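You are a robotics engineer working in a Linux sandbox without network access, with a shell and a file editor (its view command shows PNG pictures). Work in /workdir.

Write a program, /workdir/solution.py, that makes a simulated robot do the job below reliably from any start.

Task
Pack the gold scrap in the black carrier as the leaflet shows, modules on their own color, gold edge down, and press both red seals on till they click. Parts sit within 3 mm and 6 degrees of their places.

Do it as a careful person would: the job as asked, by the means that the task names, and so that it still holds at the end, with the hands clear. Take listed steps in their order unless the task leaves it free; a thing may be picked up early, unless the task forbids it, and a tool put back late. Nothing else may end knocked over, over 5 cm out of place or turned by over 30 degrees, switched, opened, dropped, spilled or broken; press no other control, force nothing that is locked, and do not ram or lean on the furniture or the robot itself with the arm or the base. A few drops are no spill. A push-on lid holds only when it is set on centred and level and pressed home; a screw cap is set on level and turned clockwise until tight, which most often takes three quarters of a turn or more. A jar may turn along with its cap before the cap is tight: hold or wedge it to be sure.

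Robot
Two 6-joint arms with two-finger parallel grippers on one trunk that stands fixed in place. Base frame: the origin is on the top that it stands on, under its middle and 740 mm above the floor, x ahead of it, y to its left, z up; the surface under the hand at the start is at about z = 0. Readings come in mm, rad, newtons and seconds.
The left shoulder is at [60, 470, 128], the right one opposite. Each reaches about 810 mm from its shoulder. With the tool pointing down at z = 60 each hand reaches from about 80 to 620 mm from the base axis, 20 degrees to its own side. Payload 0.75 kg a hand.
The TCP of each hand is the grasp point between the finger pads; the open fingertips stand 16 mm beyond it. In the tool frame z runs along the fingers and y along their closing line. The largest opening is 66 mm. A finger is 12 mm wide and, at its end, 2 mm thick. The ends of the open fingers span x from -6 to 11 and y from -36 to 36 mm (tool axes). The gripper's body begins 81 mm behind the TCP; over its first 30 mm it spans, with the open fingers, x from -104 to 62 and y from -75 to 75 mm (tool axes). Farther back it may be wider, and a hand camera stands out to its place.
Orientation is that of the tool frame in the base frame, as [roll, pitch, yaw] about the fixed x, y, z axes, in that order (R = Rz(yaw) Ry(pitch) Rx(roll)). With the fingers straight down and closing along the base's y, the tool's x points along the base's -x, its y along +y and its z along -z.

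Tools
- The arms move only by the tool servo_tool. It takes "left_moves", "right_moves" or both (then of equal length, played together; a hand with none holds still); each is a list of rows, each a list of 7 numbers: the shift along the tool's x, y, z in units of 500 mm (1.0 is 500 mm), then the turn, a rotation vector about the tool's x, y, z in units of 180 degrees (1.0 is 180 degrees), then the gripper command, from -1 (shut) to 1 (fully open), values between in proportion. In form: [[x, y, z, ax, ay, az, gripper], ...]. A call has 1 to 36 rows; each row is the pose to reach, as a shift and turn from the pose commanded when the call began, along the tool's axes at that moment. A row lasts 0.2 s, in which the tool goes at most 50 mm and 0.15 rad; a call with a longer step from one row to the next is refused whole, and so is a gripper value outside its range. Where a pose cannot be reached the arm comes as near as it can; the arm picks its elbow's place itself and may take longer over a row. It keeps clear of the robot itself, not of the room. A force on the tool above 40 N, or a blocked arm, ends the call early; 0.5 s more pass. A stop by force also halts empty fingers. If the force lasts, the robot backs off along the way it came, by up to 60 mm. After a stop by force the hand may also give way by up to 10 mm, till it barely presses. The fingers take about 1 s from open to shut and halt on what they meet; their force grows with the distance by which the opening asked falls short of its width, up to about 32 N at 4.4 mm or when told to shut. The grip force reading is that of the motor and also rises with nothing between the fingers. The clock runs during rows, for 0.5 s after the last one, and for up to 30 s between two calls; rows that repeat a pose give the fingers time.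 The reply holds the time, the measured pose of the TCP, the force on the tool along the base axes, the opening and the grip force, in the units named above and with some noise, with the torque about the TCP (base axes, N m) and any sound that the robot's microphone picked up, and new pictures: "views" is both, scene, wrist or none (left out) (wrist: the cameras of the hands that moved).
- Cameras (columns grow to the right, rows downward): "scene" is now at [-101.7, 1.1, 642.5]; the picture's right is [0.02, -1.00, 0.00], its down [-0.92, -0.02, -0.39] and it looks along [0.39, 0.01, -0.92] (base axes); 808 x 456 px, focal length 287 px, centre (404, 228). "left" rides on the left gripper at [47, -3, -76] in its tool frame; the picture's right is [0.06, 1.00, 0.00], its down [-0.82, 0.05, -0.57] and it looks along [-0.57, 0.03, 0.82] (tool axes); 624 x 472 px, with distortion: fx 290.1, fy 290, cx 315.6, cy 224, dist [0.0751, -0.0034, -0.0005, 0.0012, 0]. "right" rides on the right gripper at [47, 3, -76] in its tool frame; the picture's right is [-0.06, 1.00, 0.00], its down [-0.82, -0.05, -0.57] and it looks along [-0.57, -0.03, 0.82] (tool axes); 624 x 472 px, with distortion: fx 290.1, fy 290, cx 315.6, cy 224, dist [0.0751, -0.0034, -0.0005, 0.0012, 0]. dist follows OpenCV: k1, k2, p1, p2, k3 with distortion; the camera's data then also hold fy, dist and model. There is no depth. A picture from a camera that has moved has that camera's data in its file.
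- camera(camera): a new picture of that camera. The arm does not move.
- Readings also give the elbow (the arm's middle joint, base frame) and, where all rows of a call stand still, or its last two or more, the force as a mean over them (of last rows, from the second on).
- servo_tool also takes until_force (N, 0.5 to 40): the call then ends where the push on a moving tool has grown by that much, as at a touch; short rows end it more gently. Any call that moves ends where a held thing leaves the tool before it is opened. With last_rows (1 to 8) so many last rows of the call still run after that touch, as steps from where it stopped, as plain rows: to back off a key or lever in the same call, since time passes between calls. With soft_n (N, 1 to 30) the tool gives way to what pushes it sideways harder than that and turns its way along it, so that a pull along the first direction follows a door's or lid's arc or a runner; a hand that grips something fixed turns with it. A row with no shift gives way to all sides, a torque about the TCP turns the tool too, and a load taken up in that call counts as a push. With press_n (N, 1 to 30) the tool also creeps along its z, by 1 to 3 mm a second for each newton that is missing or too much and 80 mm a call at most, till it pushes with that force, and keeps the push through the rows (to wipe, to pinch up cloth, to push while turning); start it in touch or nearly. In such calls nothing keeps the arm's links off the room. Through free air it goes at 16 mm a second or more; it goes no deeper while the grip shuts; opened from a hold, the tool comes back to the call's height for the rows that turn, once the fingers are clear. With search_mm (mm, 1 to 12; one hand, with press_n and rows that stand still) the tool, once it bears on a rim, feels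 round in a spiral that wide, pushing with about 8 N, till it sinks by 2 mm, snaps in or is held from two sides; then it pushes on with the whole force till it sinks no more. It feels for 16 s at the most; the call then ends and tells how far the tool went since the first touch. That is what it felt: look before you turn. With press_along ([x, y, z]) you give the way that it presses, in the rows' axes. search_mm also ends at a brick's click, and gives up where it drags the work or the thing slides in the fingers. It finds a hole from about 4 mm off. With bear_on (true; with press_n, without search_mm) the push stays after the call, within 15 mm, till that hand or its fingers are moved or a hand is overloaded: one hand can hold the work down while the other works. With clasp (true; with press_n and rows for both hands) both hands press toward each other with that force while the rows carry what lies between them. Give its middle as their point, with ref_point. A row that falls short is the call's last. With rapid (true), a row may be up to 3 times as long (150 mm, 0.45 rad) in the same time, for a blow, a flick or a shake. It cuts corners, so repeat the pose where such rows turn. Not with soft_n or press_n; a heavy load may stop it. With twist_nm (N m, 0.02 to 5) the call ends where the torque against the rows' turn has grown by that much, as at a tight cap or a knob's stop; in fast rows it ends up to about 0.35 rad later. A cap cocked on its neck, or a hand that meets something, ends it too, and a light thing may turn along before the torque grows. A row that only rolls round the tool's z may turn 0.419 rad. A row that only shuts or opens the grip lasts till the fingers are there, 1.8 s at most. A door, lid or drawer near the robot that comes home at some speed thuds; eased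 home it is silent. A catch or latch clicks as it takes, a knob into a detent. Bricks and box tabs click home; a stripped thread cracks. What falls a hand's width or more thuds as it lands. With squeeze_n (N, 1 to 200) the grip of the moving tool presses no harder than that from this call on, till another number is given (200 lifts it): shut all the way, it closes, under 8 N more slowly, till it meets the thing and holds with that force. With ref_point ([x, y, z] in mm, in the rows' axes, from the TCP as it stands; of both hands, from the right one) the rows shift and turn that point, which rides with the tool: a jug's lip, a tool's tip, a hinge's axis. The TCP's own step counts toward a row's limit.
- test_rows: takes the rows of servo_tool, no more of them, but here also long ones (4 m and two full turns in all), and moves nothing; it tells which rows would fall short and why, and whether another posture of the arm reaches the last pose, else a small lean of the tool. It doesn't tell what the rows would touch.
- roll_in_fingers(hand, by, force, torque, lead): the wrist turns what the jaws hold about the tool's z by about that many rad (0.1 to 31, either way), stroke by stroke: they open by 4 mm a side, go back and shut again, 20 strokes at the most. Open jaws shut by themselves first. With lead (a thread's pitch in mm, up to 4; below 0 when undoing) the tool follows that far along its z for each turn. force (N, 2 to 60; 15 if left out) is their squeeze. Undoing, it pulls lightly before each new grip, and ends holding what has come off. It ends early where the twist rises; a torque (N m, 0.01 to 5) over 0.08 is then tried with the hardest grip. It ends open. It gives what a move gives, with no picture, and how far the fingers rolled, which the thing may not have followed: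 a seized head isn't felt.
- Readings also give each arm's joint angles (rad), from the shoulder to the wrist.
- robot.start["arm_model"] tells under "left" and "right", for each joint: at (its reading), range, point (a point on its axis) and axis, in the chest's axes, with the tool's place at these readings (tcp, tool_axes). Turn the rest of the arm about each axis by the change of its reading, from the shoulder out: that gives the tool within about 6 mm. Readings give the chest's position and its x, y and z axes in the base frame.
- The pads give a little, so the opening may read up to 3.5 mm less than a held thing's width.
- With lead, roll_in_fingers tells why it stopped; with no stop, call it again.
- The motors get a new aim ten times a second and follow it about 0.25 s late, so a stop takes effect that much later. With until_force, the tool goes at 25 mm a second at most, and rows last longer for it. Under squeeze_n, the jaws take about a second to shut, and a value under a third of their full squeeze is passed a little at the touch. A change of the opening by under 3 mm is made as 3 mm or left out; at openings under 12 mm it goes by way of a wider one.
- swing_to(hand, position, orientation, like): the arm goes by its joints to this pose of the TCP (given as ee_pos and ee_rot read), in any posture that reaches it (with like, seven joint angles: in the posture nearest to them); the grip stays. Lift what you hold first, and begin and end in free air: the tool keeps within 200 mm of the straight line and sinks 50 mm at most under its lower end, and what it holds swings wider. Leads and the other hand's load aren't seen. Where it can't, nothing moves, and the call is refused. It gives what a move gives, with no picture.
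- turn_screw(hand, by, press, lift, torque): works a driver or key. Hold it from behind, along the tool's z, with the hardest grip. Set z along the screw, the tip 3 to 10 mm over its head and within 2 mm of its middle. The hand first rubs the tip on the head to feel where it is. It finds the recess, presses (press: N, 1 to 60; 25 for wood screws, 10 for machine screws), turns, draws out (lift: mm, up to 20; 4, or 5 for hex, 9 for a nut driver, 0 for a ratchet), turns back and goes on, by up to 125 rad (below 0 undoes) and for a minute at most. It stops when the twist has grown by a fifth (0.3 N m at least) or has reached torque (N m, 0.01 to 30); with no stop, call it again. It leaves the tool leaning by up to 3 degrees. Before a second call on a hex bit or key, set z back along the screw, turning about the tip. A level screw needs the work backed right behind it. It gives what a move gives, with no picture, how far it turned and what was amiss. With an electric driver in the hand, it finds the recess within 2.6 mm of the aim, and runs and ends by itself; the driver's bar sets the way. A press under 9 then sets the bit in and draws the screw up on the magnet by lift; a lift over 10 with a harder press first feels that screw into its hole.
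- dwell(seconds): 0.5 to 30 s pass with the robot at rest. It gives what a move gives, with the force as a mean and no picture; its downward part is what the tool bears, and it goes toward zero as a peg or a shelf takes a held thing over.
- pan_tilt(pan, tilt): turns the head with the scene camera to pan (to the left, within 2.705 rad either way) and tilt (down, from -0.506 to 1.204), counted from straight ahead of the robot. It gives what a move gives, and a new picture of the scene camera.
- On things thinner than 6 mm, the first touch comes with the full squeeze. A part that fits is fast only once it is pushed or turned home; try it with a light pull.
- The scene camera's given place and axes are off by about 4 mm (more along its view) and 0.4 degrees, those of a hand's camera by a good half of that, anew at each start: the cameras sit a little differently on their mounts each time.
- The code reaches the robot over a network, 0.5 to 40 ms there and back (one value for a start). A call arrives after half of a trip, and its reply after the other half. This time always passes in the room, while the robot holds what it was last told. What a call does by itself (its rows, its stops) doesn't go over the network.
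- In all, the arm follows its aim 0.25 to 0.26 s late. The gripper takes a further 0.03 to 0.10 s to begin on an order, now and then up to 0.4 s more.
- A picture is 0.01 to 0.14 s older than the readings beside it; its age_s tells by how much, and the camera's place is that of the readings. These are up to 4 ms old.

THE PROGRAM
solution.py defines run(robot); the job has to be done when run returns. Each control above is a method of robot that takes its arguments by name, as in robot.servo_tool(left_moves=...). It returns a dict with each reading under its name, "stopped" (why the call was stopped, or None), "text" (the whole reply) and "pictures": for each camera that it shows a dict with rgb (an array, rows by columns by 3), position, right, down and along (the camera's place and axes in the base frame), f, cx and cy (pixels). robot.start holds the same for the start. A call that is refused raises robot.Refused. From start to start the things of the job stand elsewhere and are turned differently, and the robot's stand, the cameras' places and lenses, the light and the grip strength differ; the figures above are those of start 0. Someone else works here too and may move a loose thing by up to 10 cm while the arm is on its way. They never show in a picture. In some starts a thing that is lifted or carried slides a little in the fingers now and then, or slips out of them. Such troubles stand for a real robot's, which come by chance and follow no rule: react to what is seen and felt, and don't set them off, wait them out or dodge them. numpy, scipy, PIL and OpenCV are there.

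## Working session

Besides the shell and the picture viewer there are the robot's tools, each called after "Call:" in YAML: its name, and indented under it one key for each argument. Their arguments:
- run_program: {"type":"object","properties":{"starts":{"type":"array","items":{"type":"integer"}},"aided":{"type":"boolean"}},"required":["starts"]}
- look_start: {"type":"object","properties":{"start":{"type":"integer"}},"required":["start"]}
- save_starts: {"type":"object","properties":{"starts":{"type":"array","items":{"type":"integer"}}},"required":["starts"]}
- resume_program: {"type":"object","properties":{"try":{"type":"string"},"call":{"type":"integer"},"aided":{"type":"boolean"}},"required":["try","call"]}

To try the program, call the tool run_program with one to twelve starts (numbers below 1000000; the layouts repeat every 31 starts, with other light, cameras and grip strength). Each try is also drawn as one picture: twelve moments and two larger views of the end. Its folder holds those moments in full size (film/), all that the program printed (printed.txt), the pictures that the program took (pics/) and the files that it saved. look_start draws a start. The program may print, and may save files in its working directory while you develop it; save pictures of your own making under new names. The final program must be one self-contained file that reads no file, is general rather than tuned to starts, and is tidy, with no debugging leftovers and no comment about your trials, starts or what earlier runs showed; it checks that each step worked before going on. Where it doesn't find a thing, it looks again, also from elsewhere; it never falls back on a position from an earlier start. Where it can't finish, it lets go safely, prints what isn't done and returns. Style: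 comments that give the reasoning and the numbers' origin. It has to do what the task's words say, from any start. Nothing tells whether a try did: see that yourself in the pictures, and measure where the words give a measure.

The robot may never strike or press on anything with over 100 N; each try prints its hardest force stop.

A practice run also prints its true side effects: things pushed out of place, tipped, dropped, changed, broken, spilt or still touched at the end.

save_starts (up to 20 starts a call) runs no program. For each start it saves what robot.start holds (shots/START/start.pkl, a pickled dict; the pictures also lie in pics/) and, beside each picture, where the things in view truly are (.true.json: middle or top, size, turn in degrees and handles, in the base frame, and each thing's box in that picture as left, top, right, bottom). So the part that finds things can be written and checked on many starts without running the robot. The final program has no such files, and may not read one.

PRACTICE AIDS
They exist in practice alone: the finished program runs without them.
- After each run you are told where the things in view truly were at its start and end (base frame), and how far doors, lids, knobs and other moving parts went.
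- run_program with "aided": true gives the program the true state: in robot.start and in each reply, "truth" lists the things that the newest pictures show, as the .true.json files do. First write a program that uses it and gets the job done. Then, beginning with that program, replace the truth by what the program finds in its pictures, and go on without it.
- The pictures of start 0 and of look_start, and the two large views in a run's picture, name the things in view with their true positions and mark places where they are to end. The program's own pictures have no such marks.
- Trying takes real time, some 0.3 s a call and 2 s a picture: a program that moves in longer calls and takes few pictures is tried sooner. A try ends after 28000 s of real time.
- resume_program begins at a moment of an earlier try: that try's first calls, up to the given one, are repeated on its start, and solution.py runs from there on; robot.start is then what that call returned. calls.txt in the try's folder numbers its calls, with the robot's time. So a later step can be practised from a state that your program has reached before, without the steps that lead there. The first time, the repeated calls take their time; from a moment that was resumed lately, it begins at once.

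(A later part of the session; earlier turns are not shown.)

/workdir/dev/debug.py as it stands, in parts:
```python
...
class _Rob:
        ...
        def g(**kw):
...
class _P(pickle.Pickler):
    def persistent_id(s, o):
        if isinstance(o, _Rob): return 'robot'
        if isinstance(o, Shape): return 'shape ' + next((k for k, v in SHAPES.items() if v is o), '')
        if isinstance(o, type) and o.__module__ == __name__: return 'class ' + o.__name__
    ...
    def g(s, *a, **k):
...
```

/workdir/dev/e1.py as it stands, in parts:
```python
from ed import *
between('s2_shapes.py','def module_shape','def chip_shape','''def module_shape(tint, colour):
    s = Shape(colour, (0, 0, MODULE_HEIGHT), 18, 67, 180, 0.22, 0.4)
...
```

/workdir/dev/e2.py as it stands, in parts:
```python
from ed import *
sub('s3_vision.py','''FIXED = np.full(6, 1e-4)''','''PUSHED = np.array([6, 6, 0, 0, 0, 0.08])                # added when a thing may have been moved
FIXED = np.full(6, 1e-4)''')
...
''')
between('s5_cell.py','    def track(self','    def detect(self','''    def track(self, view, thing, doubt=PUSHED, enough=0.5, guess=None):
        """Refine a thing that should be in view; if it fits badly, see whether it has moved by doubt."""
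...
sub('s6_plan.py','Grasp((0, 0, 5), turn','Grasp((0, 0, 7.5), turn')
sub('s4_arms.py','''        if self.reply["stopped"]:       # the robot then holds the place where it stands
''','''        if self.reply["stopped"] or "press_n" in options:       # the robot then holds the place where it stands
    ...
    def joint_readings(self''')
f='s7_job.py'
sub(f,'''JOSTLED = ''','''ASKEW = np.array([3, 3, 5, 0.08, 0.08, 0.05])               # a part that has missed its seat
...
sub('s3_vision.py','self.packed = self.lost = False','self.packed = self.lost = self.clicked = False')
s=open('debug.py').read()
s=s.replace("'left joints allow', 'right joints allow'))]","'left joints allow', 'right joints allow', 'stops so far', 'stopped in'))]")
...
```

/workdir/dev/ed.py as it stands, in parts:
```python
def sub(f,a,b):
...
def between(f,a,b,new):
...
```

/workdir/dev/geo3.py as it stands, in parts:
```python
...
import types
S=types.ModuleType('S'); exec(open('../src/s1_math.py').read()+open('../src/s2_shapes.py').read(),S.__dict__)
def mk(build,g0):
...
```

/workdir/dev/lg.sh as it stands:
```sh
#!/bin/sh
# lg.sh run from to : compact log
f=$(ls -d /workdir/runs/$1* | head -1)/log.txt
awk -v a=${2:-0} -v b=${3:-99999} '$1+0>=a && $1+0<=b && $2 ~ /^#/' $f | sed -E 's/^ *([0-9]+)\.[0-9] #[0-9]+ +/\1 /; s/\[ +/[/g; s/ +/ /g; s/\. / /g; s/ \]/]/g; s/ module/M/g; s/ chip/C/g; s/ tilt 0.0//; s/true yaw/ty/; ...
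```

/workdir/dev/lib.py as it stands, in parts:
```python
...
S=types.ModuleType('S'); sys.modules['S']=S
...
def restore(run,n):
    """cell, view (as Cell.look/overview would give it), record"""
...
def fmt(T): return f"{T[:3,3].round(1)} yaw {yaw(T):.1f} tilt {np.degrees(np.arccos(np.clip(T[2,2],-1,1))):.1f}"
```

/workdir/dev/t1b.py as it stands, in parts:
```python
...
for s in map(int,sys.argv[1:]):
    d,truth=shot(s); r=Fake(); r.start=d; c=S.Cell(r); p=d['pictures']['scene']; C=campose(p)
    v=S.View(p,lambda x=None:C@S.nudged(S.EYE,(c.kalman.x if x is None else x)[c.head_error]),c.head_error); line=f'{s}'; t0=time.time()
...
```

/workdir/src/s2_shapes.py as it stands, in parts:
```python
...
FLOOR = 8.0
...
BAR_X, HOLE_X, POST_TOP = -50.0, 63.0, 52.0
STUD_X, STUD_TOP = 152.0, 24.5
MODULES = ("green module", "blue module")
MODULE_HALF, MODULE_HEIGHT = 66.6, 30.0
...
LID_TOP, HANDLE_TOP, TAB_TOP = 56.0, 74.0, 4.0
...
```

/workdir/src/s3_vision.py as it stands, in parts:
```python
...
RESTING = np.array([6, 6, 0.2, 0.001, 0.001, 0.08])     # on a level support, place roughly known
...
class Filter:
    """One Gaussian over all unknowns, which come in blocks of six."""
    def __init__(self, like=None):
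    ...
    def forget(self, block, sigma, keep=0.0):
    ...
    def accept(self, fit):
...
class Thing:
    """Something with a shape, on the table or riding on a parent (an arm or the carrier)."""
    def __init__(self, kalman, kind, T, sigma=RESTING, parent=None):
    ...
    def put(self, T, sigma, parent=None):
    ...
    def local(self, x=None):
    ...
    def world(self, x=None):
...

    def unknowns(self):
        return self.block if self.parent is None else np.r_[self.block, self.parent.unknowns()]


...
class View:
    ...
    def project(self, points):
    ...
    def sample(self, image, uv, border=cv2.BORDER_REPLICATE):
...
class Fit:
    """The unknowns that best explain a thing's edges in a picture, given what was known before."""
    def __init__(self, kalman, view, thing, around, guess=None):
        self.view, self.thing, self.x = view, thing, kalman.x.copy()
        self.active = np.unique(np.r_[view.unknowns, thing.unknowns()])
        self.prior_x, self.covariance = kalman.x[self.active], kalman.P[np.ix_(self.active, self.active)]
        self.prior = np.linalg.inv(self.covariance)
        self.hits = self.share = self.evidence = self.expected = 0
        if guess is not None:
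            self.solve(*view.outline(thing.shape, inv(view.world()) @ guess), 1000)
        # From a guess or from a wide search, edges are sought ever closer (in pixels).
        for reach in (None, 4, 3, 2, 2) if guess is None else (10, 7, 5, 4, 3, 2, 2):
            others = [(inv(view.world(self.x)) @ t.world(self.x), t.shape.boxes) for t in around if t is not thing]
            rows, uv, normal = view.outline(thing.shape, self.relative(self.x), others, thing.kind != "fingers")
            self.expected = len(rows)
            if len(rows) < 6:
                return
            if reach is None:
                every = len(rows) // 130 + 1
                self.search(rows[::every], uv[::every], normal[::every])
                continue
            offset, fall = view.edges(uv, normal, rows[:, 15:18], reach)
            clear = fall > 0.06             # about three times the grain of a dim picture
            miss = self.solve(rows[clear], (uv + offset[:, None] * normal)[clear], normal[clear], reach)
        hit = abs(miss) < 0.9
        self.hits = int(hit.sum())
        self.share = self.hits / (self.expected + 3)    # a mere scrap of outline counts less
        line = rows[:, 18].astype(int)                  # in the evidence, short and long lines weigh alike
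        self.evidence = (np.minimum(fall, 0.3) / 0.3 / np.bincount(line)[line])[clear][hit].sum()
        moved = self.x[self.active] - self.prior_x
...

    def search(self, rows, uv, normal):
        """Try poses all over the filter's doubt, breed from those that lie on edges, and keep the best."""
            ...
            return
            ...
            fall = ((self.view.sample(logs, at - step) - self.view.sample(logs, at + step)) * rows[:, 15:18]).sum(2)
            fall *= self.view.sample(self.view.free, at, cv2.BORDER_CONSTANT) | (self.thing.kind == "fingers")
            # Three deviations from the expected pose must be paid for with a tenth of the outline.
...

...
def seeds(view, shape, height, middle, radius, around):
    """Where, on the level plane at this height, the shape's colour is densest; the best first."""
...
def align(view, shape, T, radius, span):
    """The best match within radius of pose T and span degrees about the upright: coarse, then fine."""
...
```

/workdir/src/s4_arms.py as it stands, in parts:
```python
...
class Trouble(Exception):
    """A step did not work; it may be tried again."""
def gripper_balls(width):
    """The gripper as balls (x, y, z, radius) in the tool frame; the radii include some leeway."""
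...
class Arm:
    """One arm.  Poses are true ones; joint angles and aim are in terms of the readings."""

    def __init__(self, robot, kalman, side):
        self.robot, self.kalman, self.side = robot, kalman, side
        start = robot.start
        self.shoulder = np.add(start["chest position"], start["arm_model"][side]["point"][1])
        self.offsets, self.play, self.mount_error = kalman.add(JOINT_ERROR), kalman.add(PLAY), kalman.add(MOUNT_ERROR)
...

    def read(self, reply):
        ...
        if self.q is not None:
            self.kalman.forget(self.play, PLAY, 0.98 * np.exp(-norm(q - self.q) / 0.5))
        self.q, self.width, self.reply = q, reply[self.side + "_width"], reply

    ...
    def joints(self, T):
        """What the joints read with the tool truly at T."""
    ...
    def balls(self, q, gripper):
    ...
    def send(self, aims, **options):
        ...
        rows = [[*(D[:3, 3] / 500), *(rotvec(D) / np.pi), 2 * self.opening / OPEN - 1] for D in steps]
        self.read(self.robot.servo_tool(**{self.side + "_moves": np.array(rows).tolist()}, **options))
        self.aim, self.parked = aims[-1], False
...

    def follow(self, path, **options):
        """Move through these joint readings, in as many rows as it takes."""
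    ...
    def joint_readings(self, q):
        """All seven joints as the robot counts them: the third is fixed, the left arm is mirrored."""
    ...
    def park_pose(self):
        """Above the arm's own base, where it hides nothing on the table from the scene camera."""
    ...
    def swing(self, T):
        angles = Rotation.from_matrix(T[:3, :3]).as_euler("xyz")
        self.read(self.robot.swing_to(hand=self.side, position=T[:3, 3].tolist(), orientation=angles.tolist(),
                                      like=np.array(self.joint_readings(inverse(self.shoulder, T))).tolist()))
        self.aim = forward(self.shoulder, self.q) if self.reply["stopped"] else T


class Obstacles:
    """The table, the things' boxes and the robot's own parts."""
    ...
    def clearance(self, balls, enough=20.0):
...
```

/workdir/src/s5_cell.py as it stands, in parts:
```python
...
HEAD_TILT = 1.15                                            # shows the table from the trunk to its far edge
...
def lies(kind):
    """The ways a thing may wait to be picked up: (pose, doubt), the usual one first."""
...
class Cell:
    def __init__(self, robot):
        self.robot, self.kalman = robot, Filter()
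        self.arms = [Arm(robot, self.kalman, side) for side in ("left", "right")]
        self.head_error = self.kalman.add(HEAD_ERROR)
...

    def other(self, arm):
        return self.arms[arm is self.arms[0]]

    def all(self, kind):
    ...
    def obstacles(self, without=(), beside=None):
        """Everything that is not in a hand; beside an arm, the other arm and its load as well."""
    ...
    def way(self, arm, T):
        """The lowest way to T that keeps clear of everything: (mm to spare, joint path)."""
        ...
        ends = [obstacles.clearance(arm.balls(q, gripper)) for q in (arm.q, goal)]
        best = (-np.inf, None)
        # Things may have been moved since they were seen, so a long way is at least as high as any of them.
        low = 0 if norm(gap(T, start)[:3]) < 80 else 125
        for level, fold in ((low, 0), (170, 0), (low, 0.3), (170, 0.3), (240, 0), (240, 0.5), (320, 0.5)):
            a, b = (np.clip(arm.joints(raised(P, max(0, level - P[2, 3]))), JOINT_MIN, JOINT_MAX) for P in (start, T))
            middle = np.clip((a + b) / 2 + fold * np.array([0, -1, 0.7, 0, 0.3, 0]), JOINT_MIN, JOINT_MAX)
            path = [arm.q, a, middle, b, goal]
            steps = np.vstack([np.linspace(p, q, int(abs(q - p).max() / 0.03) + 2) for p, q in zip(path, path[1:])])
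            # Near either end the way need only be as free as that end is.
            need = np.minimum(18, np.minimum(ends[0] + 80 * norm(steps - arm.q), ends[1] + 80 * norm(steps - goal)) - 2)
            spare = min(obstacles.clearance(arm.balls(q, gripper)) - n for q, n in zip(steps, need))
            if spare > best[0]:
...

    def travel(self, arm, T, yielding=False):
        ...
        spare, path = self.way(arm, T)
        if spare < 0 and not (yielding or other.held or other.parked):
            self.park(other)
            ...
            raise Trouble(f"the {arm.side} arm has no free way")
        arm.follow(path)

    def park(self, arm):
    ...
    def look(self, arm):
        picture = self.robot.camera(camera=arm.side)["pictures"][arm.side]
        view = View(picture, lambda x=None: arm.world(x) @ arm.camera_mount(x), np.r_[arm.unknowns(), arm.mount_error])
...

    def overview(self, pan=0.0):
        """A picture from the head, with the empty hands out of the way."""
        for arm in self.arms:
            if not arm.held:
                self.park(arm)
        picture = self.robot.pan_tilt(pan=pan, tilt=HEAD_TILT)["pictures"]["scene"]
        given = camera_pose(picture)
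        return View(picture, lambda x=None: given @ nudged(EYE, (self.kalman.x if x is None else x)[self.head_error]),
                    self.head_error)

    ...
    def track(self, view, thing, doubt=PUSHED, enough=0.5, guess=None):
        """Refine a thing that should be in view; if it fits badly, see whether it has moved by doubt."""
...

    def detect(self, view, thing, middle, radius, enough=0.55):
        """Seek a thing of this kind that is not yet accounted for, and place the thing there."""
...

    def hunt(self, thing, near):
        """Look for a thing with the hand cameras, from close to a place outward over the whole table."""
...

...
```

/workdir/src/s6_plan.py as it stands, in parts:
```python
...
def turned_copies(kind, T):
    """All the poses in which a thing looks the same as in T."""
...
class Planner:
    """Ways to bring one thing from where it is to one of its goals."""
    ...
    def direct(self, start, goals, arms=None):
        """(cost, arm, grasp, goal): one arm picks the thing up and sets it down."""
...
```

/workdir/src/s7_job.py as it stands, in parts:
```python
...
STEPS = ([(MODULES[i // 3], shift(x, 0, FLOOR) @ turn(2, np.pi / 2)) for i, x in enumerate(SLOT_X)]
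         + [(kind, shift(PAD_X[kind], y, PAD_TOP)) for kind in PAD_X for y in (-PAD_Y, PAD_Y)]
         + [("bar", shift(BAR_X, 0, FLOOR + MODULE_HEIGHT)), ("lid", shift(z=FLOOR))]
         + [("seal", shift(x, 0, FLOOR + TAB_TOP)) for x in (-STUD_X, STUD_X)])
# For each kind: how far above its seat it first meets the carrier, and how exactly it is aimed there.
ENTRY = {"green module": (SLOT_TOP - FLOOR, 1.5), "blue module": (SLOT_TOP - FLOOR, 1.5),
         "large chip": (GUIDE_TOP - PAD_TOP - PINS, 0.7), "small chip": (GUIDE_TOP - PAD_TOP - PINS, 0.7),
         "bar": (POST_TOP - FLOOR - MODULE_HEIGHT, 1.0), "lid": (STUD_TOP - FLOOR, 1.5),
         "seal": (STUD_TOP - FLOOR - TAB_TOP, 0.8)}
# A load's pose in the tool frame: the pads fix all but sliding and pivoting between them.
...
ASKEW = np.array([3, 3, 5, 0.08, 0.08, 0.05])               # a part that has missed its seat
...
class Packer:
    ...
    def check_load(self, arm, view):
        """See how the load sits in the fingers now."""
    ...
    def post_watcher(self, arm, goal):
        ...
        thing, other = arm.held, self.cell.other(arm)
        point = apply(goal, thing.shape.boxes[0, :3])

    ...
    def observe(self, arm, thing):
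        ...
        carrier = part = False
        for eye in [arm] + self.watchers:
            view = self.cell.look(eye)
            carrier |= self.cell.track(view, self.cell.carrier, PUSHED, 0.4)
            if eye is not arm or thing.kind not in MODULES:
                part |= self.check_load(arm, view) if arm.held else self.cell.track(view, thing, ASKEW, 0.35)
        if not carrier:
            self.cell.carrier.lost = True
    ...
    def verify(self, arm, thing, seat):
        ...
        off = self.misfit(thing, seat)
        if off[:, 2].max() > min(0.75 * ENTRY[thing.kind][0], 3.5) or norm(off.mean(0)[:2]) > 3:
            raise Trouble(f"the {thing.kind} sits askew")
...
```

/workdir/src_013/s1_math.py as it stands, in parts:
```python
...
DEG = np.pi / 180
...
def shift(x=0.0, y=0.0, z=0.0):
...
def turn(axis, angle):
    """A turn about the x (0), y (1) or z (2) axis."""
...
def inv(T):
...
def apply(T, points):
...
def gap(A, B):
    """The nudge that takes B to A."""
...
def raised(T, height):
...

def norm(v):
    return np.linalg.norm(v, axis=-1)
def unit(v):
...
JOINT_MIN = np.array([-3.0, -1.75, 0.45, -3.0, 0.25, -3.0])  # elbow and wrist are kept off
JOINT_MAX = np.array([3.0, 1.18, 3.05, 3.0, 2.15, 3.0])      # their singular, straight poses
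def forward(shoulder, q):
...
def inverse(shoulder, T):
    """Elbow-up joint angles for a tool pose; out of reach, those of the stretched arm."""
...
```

View /workdir/v/a.png

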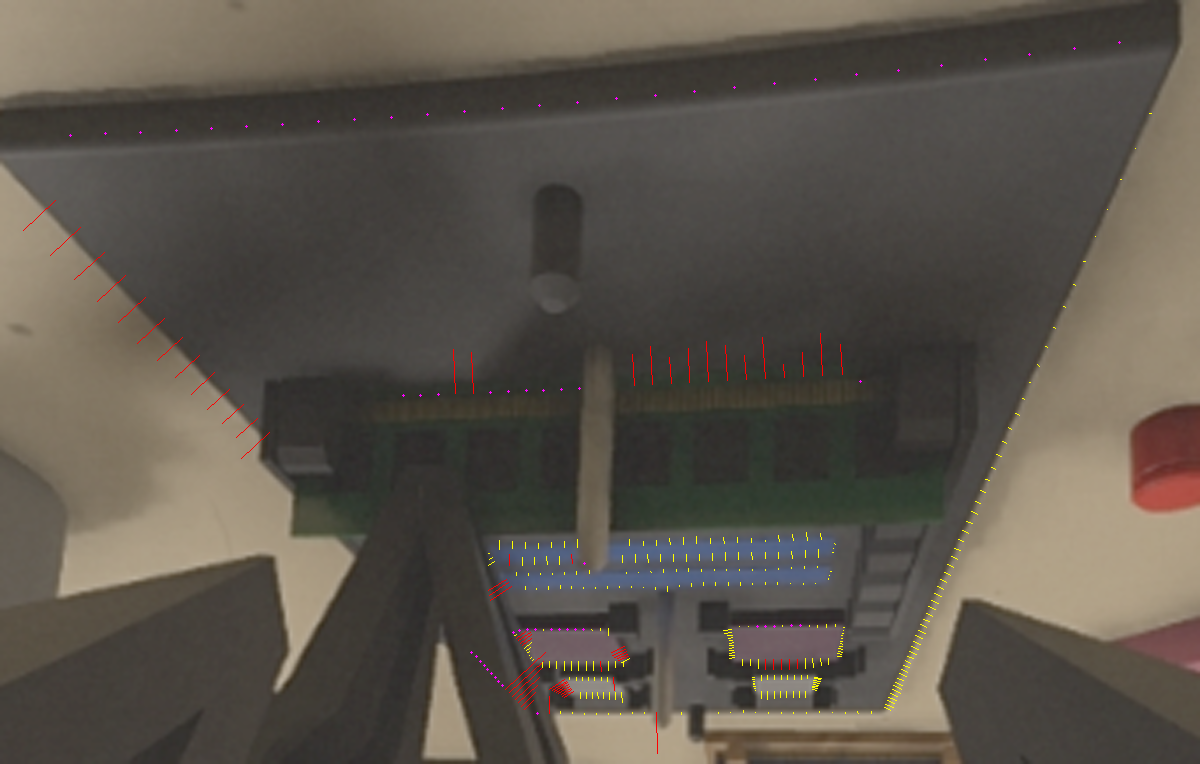

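```bash
cd /workdir/dev && cat > t11.py <<'E'
from lib import *
for n in range(11,28,2):
    c,v,d=restore('014_start13',n); a=d['arm']
    print(n,d['call'],d['pic']['position'],(S.forward(a.shoulder,a.q)@a.mount)[:3,3].round(1),d['pic'].get('age_s'))
E
python3 t11.py; sed -n 28,50p ../runs/014_start13/calls.txt | cut -c1-150
```

```text
11 34 [243.3 234.1 130. ] [243.4 233.1 131. ] 0.083
13 37 [242.9 234.3 129.5] [243.4 233.1 131. ] 0.067
15 42 [242.3 234.5 128.4] [243.4 233.1 131. ] 0.081
17 45 [242.1 234.5 128.2] [243.4 233.1 131. ] 0.089
19 50 [241.6 234.6 127.9] [243.4 233.1 131. ] 0.09
21 53 [241.5 234.6 127.8] [243.4 233.1 131. ] 0.098
23 56 [241.4 234.6 127.7] [243.4 233.1 131. ] 0.083
25 59 [241.3 234.6 127.6] [243.4 233.1 131. ] 0.079
27 65 [241.3 234.6 127.5] [243.4 233.1 131. ] 0.092
28 55.9 s servo_tool
29 57.6 s servo_tool
30 61.1 s servo_tool
31 65.3 s servo_tool
32 67.3 s servo_tool
33 67.3 s camera
34 67.5 s camera
35 70.5 s servo_tool
36 70.6 s camera
37 70.8 s camera
38 74.0 s servo_tool
39 76.7 s servo_tool
40 79.5 s servo_tool
41 79.5 s camera
42 79.7 s camera
43 82.9 s servo_tool
44 83.0 s camera
45 83.2 s camera
46 86.4 s servo_tool
47 89.1 s servo_tool
48 91.9 s servo_tool
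49 91.9 s camera
50 92.1 s camera
```

```bash
cd /workdir/dev && W=150 ./lg.sh 014_start1 150 | grep -v "look\|ok carr\|approach" | head -24; W=130 ./lg.sh 014_start0 | grep -B22 -m1 "not settle" | grep -v "look\|ok carr"; W=100 ./lg.sh 014_start0 | grep "PACK\|TROUB" | tr '\n' ';' | sed -E 's/\[[^]]*\] yaw [0-9.]*//g'
```

```text
151 ok greenM0 34/56e2.4s0.2 34/56e2.4s0.1 [242 -157.6 7.9] yaw -0.0 ERR [7 1.4 -0.1] ty -90.0 tilt 0
152 grip r 16 -> 15.5 F 0.1
162 grip r 0 -> 2.9 F 20.7
164 insert right [-60 0 8.] yaw -90.0
168 ok greenM0 94/116e6.0s3.6 94/116e6.0s1.3 [230 158 68.5] yaw 80.2 tilt 0.5 nudge [4.63 -0.01 0.9 -0.03 2.83 -0] ERR [4 1.9 -0.5] ty -10.0 tilt 0
171 ok greenM0 82/114e4.7s1.1 82/115e4.7s0.3 [229.7 164.2 23.3] yaw 80.2 tilt 2.2 nudge [4.77 -0.03 0.87 -0.01 3.06 -0.02] ERR [3.6 1.6 -0.7] ty -10.0
180 ok greenM0 82/109e5.3s1.6 83/109e5.4s0.3 [228.4 163.9 33.1] yaw 80.7 tilt 3.7 nudge [4.67 -0.07 0.61 0 3.03 -0.01] ERR [4.2 1.9 0.1] ty -9.0 tilt 
184 ok greenM0 64/114e3.6s0.7 62/113e3.5s0.6 [228.6 158.9 15.8] yaw 80.9 tilt 0.8 nudge [4.63 -0.05 0.71 0.05 3.15 0.01] ERR [4.6 1.7 -0.2] ty -9.0 ti
184 misfit [0.1 0.3 7.7] z [8.7 8.7 6.8 6.8] F [-1.0, -4.1, -0.1] w 2.9 aim-q [0.1 1.9 -10.8]
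184 release right
186 grip r 16 -> 16.0 F 0.1
189 grip r 66 -> 65.9 F 0.0
189 verify right greenM0 [-60 0 8.] yaw -90.0
189 ok greenM0 68/105e4.3s1.3 72/105e4.5s1.0 [229.3 158.1 7.4] yaw 80.7 tilt 2.7 ERR [4.6 1.3 -0.6] ty -9.0 tilt 0
189 misfit [0.6 -0.5 -0.6] z [-1 -1.1 -0.3 -0.2] 
189 PACK blueM2 [-40 0 8.] yaw 90.0
189 take left blueM2 G([-32 0 20.] z [0.17 0 -0.98] x [-0.98 0 -0.17])
189 park right
196 TROUBLE the left arm has no free way
196 regroup
196 PACK blueM2 [-40 0 8.] yaw 90.0
196 take left blueM2 G([-32 0 20.] z [0.17 0 -0.98] x [-0.98 0 -0.17])
196 TROUBLE the left arm has no free way
196 regroup
584 ok largeC1 72/92e5.4s1.7 72/92e5.4s0.2 [353.2 -134.5 19.6] yaw -89.1 tilt 0.3 nudge [-0.33 -0.01 -2.08 -0.11 0.55 -0.04] ERR [
584 ok largeC1 61/89e4.0s7.8 72/90e4.9s1.8 [353.5 -132.3 23.8] yaw -89.1 tilt 1.1 nudge [1.84 0.19 -6.3 -0.06 1.48 -0.02] ERR [7.5
587 approach r miss [-1.13 0.39 2.01 0.22 2.14 -2.81] lead [-4 -7 0 -3 -2 -6.] q2 1.65
590 approach r miss [1.05 -0.72 2.13 0.29 -0.15 -0.77] lead [-3 -5 1 -3 -5 -5.] q2 1.64
593 approach r miss [-0.48 1.62 1.95 -1.73 1.69 4.15] lead [-4 -6 5 -3 -9 -5.] q2 1.64
595 approach r miss [-0.42 -0.17 2.09 3.44 -3.44 -0.86] lead [-4 -3 3 -3 -8 -5.] q2 1.65
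595 ok largeC1 60/94e4.2s5.8 78/92e5.6s1.4 [353.5 -143 18.8] yaw -89.8 tilt 1.2 nudge [-0.4 0.02 -1.98 -0.1 0.17 0.02] ERR [6.5 -2
595 ok largeC1 18/83e1.1s5.0 77/90e5.0s2.9 [354.7 -142.8 24.4] yaw -89.8 tilt 1.1 nudge [-0.2 0.18 -7.52 -0.03 0.31 -0.01] ERR [7.
599 approach r miss [-1.07 -1.34 5.66 -1 1.79 7.47] lead [-4 2 3 -3 -14 -2.] q2 1.69
602 approach r miss [2.88 -0.78 5.42 2.14 -7.24 -2.39] lead [-2 6 6 -1 -18 -2.] q2 1.69
604 approach r miss [-0.68 -0.21 5.74 4.02 -0.25 3.41] lead [-2 11 6 -3 -22 -0.] q2 1.69
607 approach r miss [-1.67 0.82 5.75 1.15 -5.34 3.5] lead [-4 16 6 -1 -25 -2.] q2 1.69
610 approach r miss [1.33 3.01 1.24 6.06 -5.38 -3.71] lead [-5 15 10 -1 -25 -4.] q2 1.68
613 approach r miss [1.59 2.02 1.17 9.06 -8.58 -0.77] lead [-5 16 10 -1 -21 -5.] q2 1.69
615 approach r miss [1.04 1.43 1.07 7.07 -8.73 3.22] lead [-6 17 10 0 -17 -4.] q2 1.69
615 TROUBLE the right hand does not settle where it should
40 PACK greenM2 ;91 TROUBLE the greenM sits askew;91 PACK greenM2 ;136 PACK greenM1 ;207 TROUBLE the greenM does not go down into its place;207 PACK greenM1 ;233 TROUBLE the greenM does not go down into its place;233 PACK greenM1 ;250 PACK greenM0 ;299 PACK blueM2 ;332 PACK blueM1 ;371 PACK blueM0 ;413 PACK largeC0 ;471 TROUBLE the largeC does not go down into its place;472 PACK largeC0 ;522 PACK largeC1 ;531 TROUBLE the largeC is not where it was;531 PACK largeC1 ;615 TROUBLE the right hand does not settle where it should;617 PACK largeC1 ;653 PACK smallC1 ;726 TROUBLE the right hand does not settle where it should;728 PACK smallC1 ;781 PACK smallC0 ;831 PACK bar0 ;890 PACK lid0 ;944 PACK seal1 ;1003 PACK seal0 ;
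```

```bash
cd /workdir/dev && W=190 ./lg.sh 014_start0 520 545 | grep -v "ok carr" | head -12; grep look ../runs/014_start1/log.txt | tail -1; cat > t12.py <<'E'
from lib import *
c,v,d=restore('014_start1',int(sys.argv[1])); a,b=c.arms
b.q=b.joints(b.park_pose())
th=c.all('blue module')[2]; P=S.Planner(c,th); goals=S.turned_copies(th.kind,c.carrier.world()@S.STEPS[3][1]); cost,arm,g,goal=P.direct(th.world(),goals)
T=S.raised(th.world()@g.T,60); arm.opening=66
print(arm.side,cost,arm.q,arm.joints(T),fmt(arm.world()),fmt(T))
print(c.way(arm,T))
o=c.obstacles(beside=arm); gr=S.gripper_balls(66)
print([o.clearance(arm.balls(q,gr)) for q in (arm.q,arm.joints(T))])
for q in np.linspace(arm.q,arm.joints(T),10): print(fmt(S.forward(arm.shoulder,q)),round(o.clearance(arm.balls(q,gr)),1))
E
python3 t12.py $(grep look ../runs/014_start1/log.txt | tail -1 | awk '{print $4}')
```

```text
520 grip r 60 -> 59.9 F 0.0
522 grip r 66 -> 65.8 F 0.0
522 verify right largeC0 [48 -38 13.4] yaw 90.0
522 look 152 right
522 ok largeC0 98/104e6.1s0.6 [277.5 -128 12.9] yaw 0.5 tilt 0.9 ERR [6.5 0 -1.1] ty -90.0 tilt 0
522 look 153 left
522 ok largeC0 66/68e4.7s2.5 [278 -126.4 13.1] yaw 0.8 tilt 0.5 ERR [7 1.6 -0.9] ty -90.0 tilt 0
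522 misfit [0.2 -0.1 -0.6] z [-0.7 -0.3 -0.5 -0.9] 
522 PACK largeC1 [48 38 13.4] yaw 0.0
522 take right largeC1 G([0 0 1.] z [0 0 -1.] x [0 -1 -0.])
531 look 154 right
531 FAIL largeC1 0/108e0.0s0.0 0/108e0.0s0.0 [435.6 -418.3 16] yaw -0.6 ERR [1.6 -146.3 -0] ty -92.0 tilt 0
 189.3 #123   look 48 left
left 0.6071822838938246 [-1.86 -0.21  2.44  0.93  1.08 -2.  ] [-1.36  0.68  0.95  0.16  1.48 -1.31] [127.4 198.1 104.9] yaw 160.9 tilt 135.0 [208. -53. 104.] yaw 180.0 tilt 170.0
(np.float64(-34.73134502314532), [array([-1.86, -0.41,  1.86,  0.78,  1.61, -1.39]), array([-1.61, -0.34,  1.5 ,  0.49,  2.03, -1.29]), array([-1.36,  0.74,  0.45,  0.19,  2.15, -1.18]), array([-1.36,  0.68,  0.95,  0.16,  1.48, -1.31])])
[20.0, 20.0]
[126.5 196.5 108.6] yaw 156.6 tilt 135.0 20.0
[126.7 166.1 117.2] yaw 160.6 tilt 137.7 20.0
[128.9 135.5 122.9] yaw 164.1 tilt 140.8 1.2
[133.3 105.  126. ] yaw 167.3 tilt 144.3 -26.9
[139.8  75.  126.8] yaw 170.0 tilt 148.1 -35.2
[148.5  45.6 125.6] yaw 172.3 tilt 152.3 -57.6
[159.5  17.6 122.9] yaw 174.1 tilt 156.7 -33.2
[172.7  -8.8 118.8] yaw 175.4 tilt 161.2 -9.9
[187.9 -32.8 113.8] yaw 176.2 tilt 165.9 10.9
[205.  -53.9 108.2] yaw 176.3 tilt 170.5 20.0
```

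```bash
cd /workdir/dev && W=190 ./lg.sh 014_start0 0 41 | grep "largeC\|smallC"; W=190 ./lg.sh 014_start0 413 426 | head -5;  W=190 ./lg.sh 014_start0 531 552 | head -8; python3 ov.py 014_start0 1 c=1 crop=380,60,760,330 k=2.5
```

```text
4 ok largeC0 101/108e6.5s4.7 103/108e6.6s3.4 103/108e6.6s3.5 99/108e6.5s0.4 [438.5 -422.3 16] yaw 1.9 ERR [8.5 -7.3 -0] ty -90.0 tilt 0
4 ok largeC1 34/108e2.5s2.6 27/101e2.0s2.4 12/85e0.8s1.8 91/92e6.1s6.5 [437.3 -427.9 16] yaw -0.6 ERR [7.3 -12.9 -0] ty -90.0 tilt 0
32 hunt smallC? [439.38 -421.73 15.98]
37 ok smallC0 80/80e7.4s3.2 79/80e7.3s2.9 80/80e7.4s3.0 77/80e7.1s1.4 [435.8 -480.9 16] yaw -1.0 ERR [3.8 -7.9 -0] ty -91.0 tilt 0
37 hunt smallC? [439.38 -421.73 15.98]
40 ok smallC1 51/51e5.9s3.1 52/52e5.9s2.3 52/52e5.9s2.3 51/51e5.9s0.2 [430.8 -341.2 16] yaw 10.9 ERR [1.8 -5.2 0] ty -79.0 tilt 0
413 grip r 66 -> 66.1 F 0.1
413 verify right blueM0 [0 0 8.] yaw -90.0
413 look 114 right
413 ok carrier0 325/337e23.9s1.0 [314 -80.4 0.3] yaw -89.4 tilt 0.1 ERR [5 -0.4 0.3] ty -90.0 tilt 0
413 look 115 left
531 look 154 right
531 FAIL largeC1 0/108e0.0s0.0 0/108e0.0s0.0 [435.6 -418.3 16] yaw -0.6 ERR [1.6 -146.3 -0] ty -92.0 tilt 0
531 TROUBLE the largeC is not where it was
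531 regroup
531 PACK largeC1 [48 38 13.4] yaw 0.0
531 find largeC1 [435.63 -418.31 15.96]
531 park left
538 park right
```

View /workdir/v/a.png

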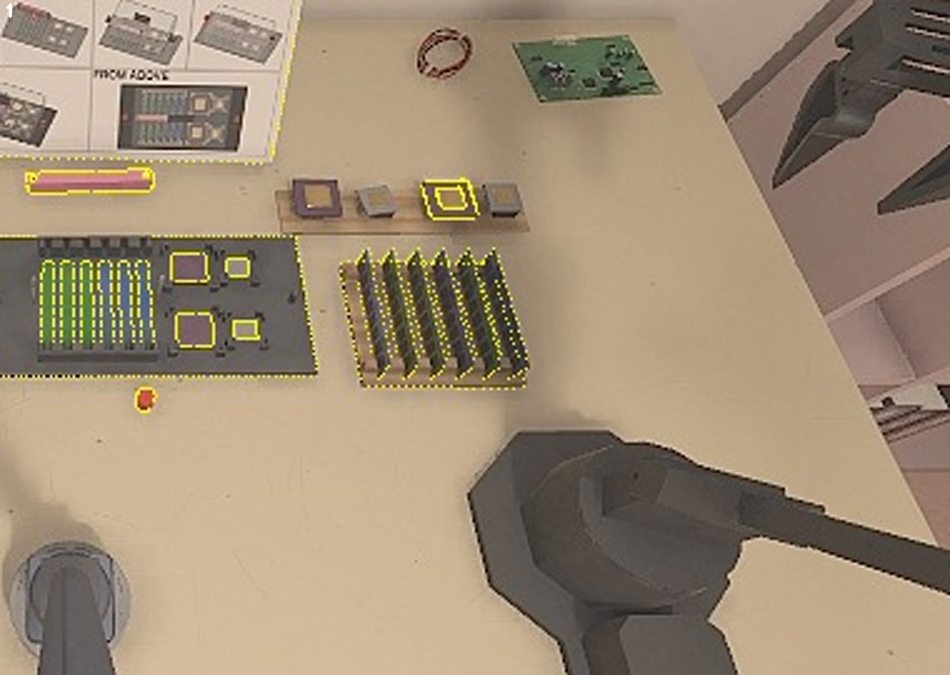

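```bash
cd /workdir/dev && cat > e3.py <<'E'
from ed import *
f='s4_arms.py'
sub(f,'''    def __init__(self, robot, kalman, side):
        self.robot, self.kalman, self.side = robot, kalman, side
        start = robot.start
''','''    def __init__(self, start, call, kalman, side):
        self.call, self.kalman, self.side = call, kalman, side
''')
sub(f,'0.98 * np.exp','0.99 * np.exp')
sub(f,'''        self.read(self.robot.servo_tool(**{self.side + "_moves": np.array(rows).tolist()}, **options))''',
'''        self.call("servo_tool", **{self.side + "_moves": np.array(rows).tolist()}, **options)''')
sub(f,'''        self.read(self.robot.swing_to(hand=self.side, position=T[:3, 3].tolist(), orientation=angles.tolist(),
                                      like=np.array(self.joint_readings(inverse(self.shoulder, T))).tolist()))''',
'''        self.call("swing_to", hand=self.side, position=T[:3, 3].tolist(), orientation=angles.tolist(),
                  like=np.array(self.joint_readings(inverse(self.shoulder, T))).tolist())''')
f='s5_cell.py'
sub(f,'Arm(robot, self.kalman, side)','Arm(robot.start, self.call, self.kalman, side)')
sub(f,'''    def other(self, arm):''','''    def call(self, control, **arguments):
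        """Use one of the robot's controls.  Both arms are read each time: an idle one creeps by millimetres."""
        try:
            reply = getattr(self.robot, control)(**arguments)
        except self.robot.Refused as refusal:
            raise Trouble(f"the robot refuses: {refusal}") from refusal
        for arm in self.arms:
            arm.read(reply)
        return reply

    def other(self, arm):''')
sub(f,'self.robot.camera(camera=arm.side)','self.call("camera", camera=arm.side)')
sub(f,'self.robot.pan_tilt(pan=pan, tilt=HEAD_TILT)','self.call("pan_tilt", pan=pan, tilt=HEAD_TILT)')
sub(f,'''        """A picture from the head, with the empty hands out of the way."""
        for arm in self.arms:
            if not arm.held:
                self.park(arm)
''','''        """A picture from the head, with the hands out of the way."""
        for arm in self.arms:
            self.park(arm)
''')
between(f,'        best = (-np.inf, None)\n        # Things may','            steps = np.vstack([np.linspace(p, q, int(abs','''        # Things may have been moved since they were seen, so a long way is at least as high as any of them.
        low = 0 if norm(gap(T, start)[:3]) < 80 else 125
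        fold, stretch = np.array([0, -0.3, 0.2, 0, 0.1, 0]), np.array([0, 0.4, -0.7, 0, 0.3, 0])
        detours = list(itertools.product((low, 170, 240), (0 * fold, fold, stretch, 2 * fold, 2 * stretch)))
        detours += [(170, d) for d in np.random.default_rng(0).normal(size=(60, 6)) * [0.2, 0.5, 0.7, 0.5, 0.5, 0.7]]
        best = (-np.inf, None)
        for level, detour in detours:
            a, b = (np.clip(arm.joints(raised(P, max(0, level - P[2, 3]))), JOINT_MIN, JOINT_MAX) for P in (start, T))
            path = [arm.q, a, np.clip((a + b) / 2 + detour, JOINT_MIN, JOINT_MAX), b, goal]
''')
sub(f,'''        if spare < 0 and not (yielding or other.held or other.parked):''','''        if spare < 0 and not (yielding or other.parked or other.held and other.world()[2, 3] < 150):''')
sub(f,'''        arm.follow(path)
''','''        arm.follow(path + path[-1:] * 2)        # the last two rows let the arm come to rest
''')
between(f,'    def detect(self','    def hunt(self','''    def candidates(self, view, thing, middle, radius, others):
        """Rough poses at which the thing may be in the picture: (handicap, pose, doubt)."""
        shape, ways, eye = thing.shape, lies(thing.kind), view.world()[:3, 3]
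        if thing in self.things and thing.kind in ("carrier", "lid"):      # moved by 10 cm at most
            yield 0, align(view, shape, flattened(thing.world()), 125, 45)[1], RESTING
        for seed in seeds(view, shape, apply(ways[0][0], shape.anchor)[2], middle, radius, others)[:8]:
            for rank, (lie, doubt) in enumerate(ways):      # the unusual ways have more freedom to fit
                anchor = apply(lie, shape.anchor)
                on_ray = eye + (seed - eye) * (anchor[2] - eye[2]) / (seed[2] - eye[2])
                T = align(view, shape, shift(*(on_ray - anchor)) @ lie, max(8, 0.55 * shape.blob), shape.period / 2)[1]
                yield 0.08 * (rank > 0), T, doubt

    def detect(self, view, thing, middle, radius, enough=0.55):
        """Seek a thing of this kind that is not yet accounted for, and place the thing there."""
        others = [t for t in self.things if thing not in (t, t.parent)]
        taken = Obstacles(self.fixtures + [(t.world(), t.shape.boxes) for t in others])
        best, before, eye = (enough, None), (thing.base, thing.parent), view.world()[:3, 3]
        for handicap, T, doubt in list(self.candidates(view, thing, middle, radius, others)):
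            trial = Filter(self.kalman)
            trial.forget(thing.block, doubt)
            thing.base, thing.parent = T, None
            fit = Fit(trial, view, thing, self.things)
            centre = thing.centre(fit.x)
            twin = any(norm(np.cross(t.centre() - eye, unit(centre - eye))) < t.shape.boxes[0, 3:5].min() + 6
                       for t in others if t.kind == thing.kind)
            if (fit.share - handicap > best[0] and norm(fit.x[thing.block][3:5]) < 20 * DEG and not twin
                    and taken.clearance(np.r_[centre, 0][None]) > 0.5):
                best = (fit.share - handicap, T, doubt)
        thing.base, thing.parent = before
        if best[1] is None:
            return False
        thing.put(*best[1:])
        thing.lost = False
        self.kalman.accept(Fit(self.kalman, view, thing, self.things))
        if thing not in self.things:
            self.things.append(thing)
        return True

''')
sub(f,'''        for handicap, T, doubt in list(self.candidates(view, thing, middle, radius, others)):
''','''        for handicap, T, doubt in self.candidates(view, thing, middle, radius, others):
''')
sub(f,'''                best = (fit.share - handicap, T, doubt)
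''','''                best = (fit.share - handicap, T, doubt)
            if best[0] > 0.85:
                break
''')
sub('s1_math.py','''def norm(v):''','''def flattened(T):
    """T set level on the table."""
    return shift(*T[:2, 3]) @ turn(2, np.arctan2(T[1, 0], T[0, 0]))


def norm(v):''')
f='s3_vision.py'
sub(f,'''    def unknowns(self):
        return self.block if''','''    def centre(self, x=None):
        return apply(self.world(x), self.shape.boxes[0, :3])

    def unknowns(self):
        return self.block if''')
sub(f,'''                self.search(rows[::every], uv[::every], normal[::every])''','''                self.search(rows[::every], uv[::every], normal[::every], self.unclaimed(around))''')
sub(f,'''    def search(self, rows, uv, normal):''','''    def unclaimed(self, around):
        """Where the picture's edges may be this thing's: not on the fingers, nor on the next module's rim."""
        free = self.view.free | (self.thing.kind == "fingers")
        for other in around:
            if other is not self.thing and other.kind in MODULES and self.thing.kind in MODULES:
                rim = np.linspace((-MODULE_HALF, 0, MODULE_HEIGHT), (MODULE_HALF, 0, MODULE_HEIGHT), 12)
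                rim = apply(inv(self.view.world(self.x)) @ other.world(self.x), rim)
                cv2.polylines(free, [np.round(self.view.project(rim[rim[:, 2] > 20])).astype(np.int32)], False, 0, 7)
        return free

    def search(self, rows, uv, normal, free):''')
sub(f,'''self.view.sample(self.view.free, at, cv2.BORDER_CONSTANT) | (self.thing.kind == "fingers")''','''self.view.sample(free, at, cv2.BORDER_CONSTANT)''')
f='s7_job.py'
sub(f,'shift(x, 0, FLOOR + TAB_TOP)) for x','shift(x, 0, SEAL_SEAT)) for x')
sub(f,'(STUD_TOP - FLOOR - TAB_TOP, 0.8)','(STUD_TOP - SEAL_SEAT, 0.8)')
sub('s2_shapes.py','STUD_X, STUD_TOP = 152.0, 24.5','STUD_X, STUD_TOP, SEAL_SEAT = 152.0, 24.5, 13.2')
sub(f,'''            if eye is not arm or thing.kind not in MODULES:
                part |= self.check_load(arm, view) if arm.held else self.cell.track(view, thing, ASKEW, 0.35)
''','''            if not arm.held:
                part |= self.cell.track(view, thing, ASKEW, 0.35)
            elif eye is not arm or thing.kind not in MODULES:
                part |= self.check_load(arm, view)
''')
sub(f,'''        for eye in [arm] + self.watchers:''','''        for eye in self.watchers + [arm]:''')
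sub(f,'''        if off[:, 2].max() > min(0.75 * ENTRY[thing.kind][0], 3.5) or norm(off.mean(0)[:2]) > 3:''',
'''        # A module is either down between its walls or rests 18 mm higher on one of them.
        limit = 7 if thing.kind in MODULES else min(0.75 * ENTRY[thing.kind][0], 3.5)
        if off[:, 2].max() > limit or norm(off.mean(0)[:2]) > max(limit, 3):''')
sub(f,'point = apply(goal, thing.shape.boxes[0, :3])','point = apply(goal, thing.shape.boxes[0, :3])')
s=open('debug.py').read()
s=s.replace("        if isinstance(o, _Rob): return 'robot'\n","        if isinstance(o, _Rob) or getattr(o, '__name__', '') == 'call': return 'robot'\n")
open('debug.py','w').write(s)
E
python3 e3.py; sed -i 's/r.start=d; c=S.Cell/r.start=d; c=S.Cell/' t1b.py; python3 t1b.py 0 13 5; python3 t12.py 48 | head -2 | cut -c1-250; cat > t13.py <<'E'
from lib import *
for run,n in (('014_start4',43),('014_start4',56),('014_start4',67)):
    c,v,d=restore(run,n); t=[t for t in c.all('green module') if t.parent is c.carrier and not t.packed][0]
    c.track(v,c.carrier); print(c.track(v,t,S.ASKEW,.35),fmt(t.local()))
c,v,d=restore('014_start0',1); c.things=[]
for kind in ("carrier", "leaflet", "rack", "lid", "bar", "seal", "seal","large chip","large chip"):
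    th=S.Thing(c.kalman,kind,S.EYE); print(kind,c.detect(v,th,S.TABLE_MIDDLE,720,.45),th.world()[:3,3],end='; ')
E
python3 t13.py; grep "look.*scene" ../runs/014_start13/log.txt
```

```text
0 carrier:e9 leaflet:e12 rack:e11 lid:e9 bar:e9 seal:e9 seal:e9 large chip:e11 large chip:e9 8s; 13 leaflet:e999 4s; 5 4s; left 0.6071822838938246 [-1.86 -0.21  2.44  0.93  1.08 -2.  ] [-1.36  0.68  0.95  0.16  1.48 -1.31] [127.4 198.1 104.9] yaw 160.9 tilt 135.0 [208. -53. 104.] yaw 180.0 tilt 170.0
(np.float64(2.0), [array([-1.86, -0.34,  2.31,  0.84,  1.25, -1.77]), array([-1.35,  0.01,  2.1 ,  0.26,  2.15, -1.38]), array([-1.36,  0.7 ,  0.69,  0.16,  1.71, -1.27]), array([-1.36,  0.68,  0.95,  0.16,  1.48, -1.31])])
True [-78.4  -0.4   9.7] yaw 90.4 tilt 2.0
True [-80.    0.2   7.4] yaw 89.8 tilt 1.9
True [-79.6   0.1   8. ] yaw 89.4 tilt 0.5
carrier True [316.01 -86.75   0.01]; leaflet True [514.29 -32.95   0.03]; rack True [ 293.58 -378.21   -0.02]; lid True [216.54 269.92  -0.01]; bar True [474.44 -32.63  -0.  ]; seal True [203.54 -82.29  -0.  ]; seal True [185.34  85.2   -0.  ]; large chip True [ 438.49 -422.34   16.  ]; large chip True [ 439.85 -278.56   16.  ];    4.0 #3   look 1 scene
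 811.7 #592   look 251 scene
 816.0 #593   look 252 scene
 870.1 #624   look 265 scene
 874.4 #625   look 266 scene
 927.8 #656   look 279 scene
 932.0 #657   look 280 scene
 982.2 #689   look 293 scene
 986.6 #690   look 294 scene
```

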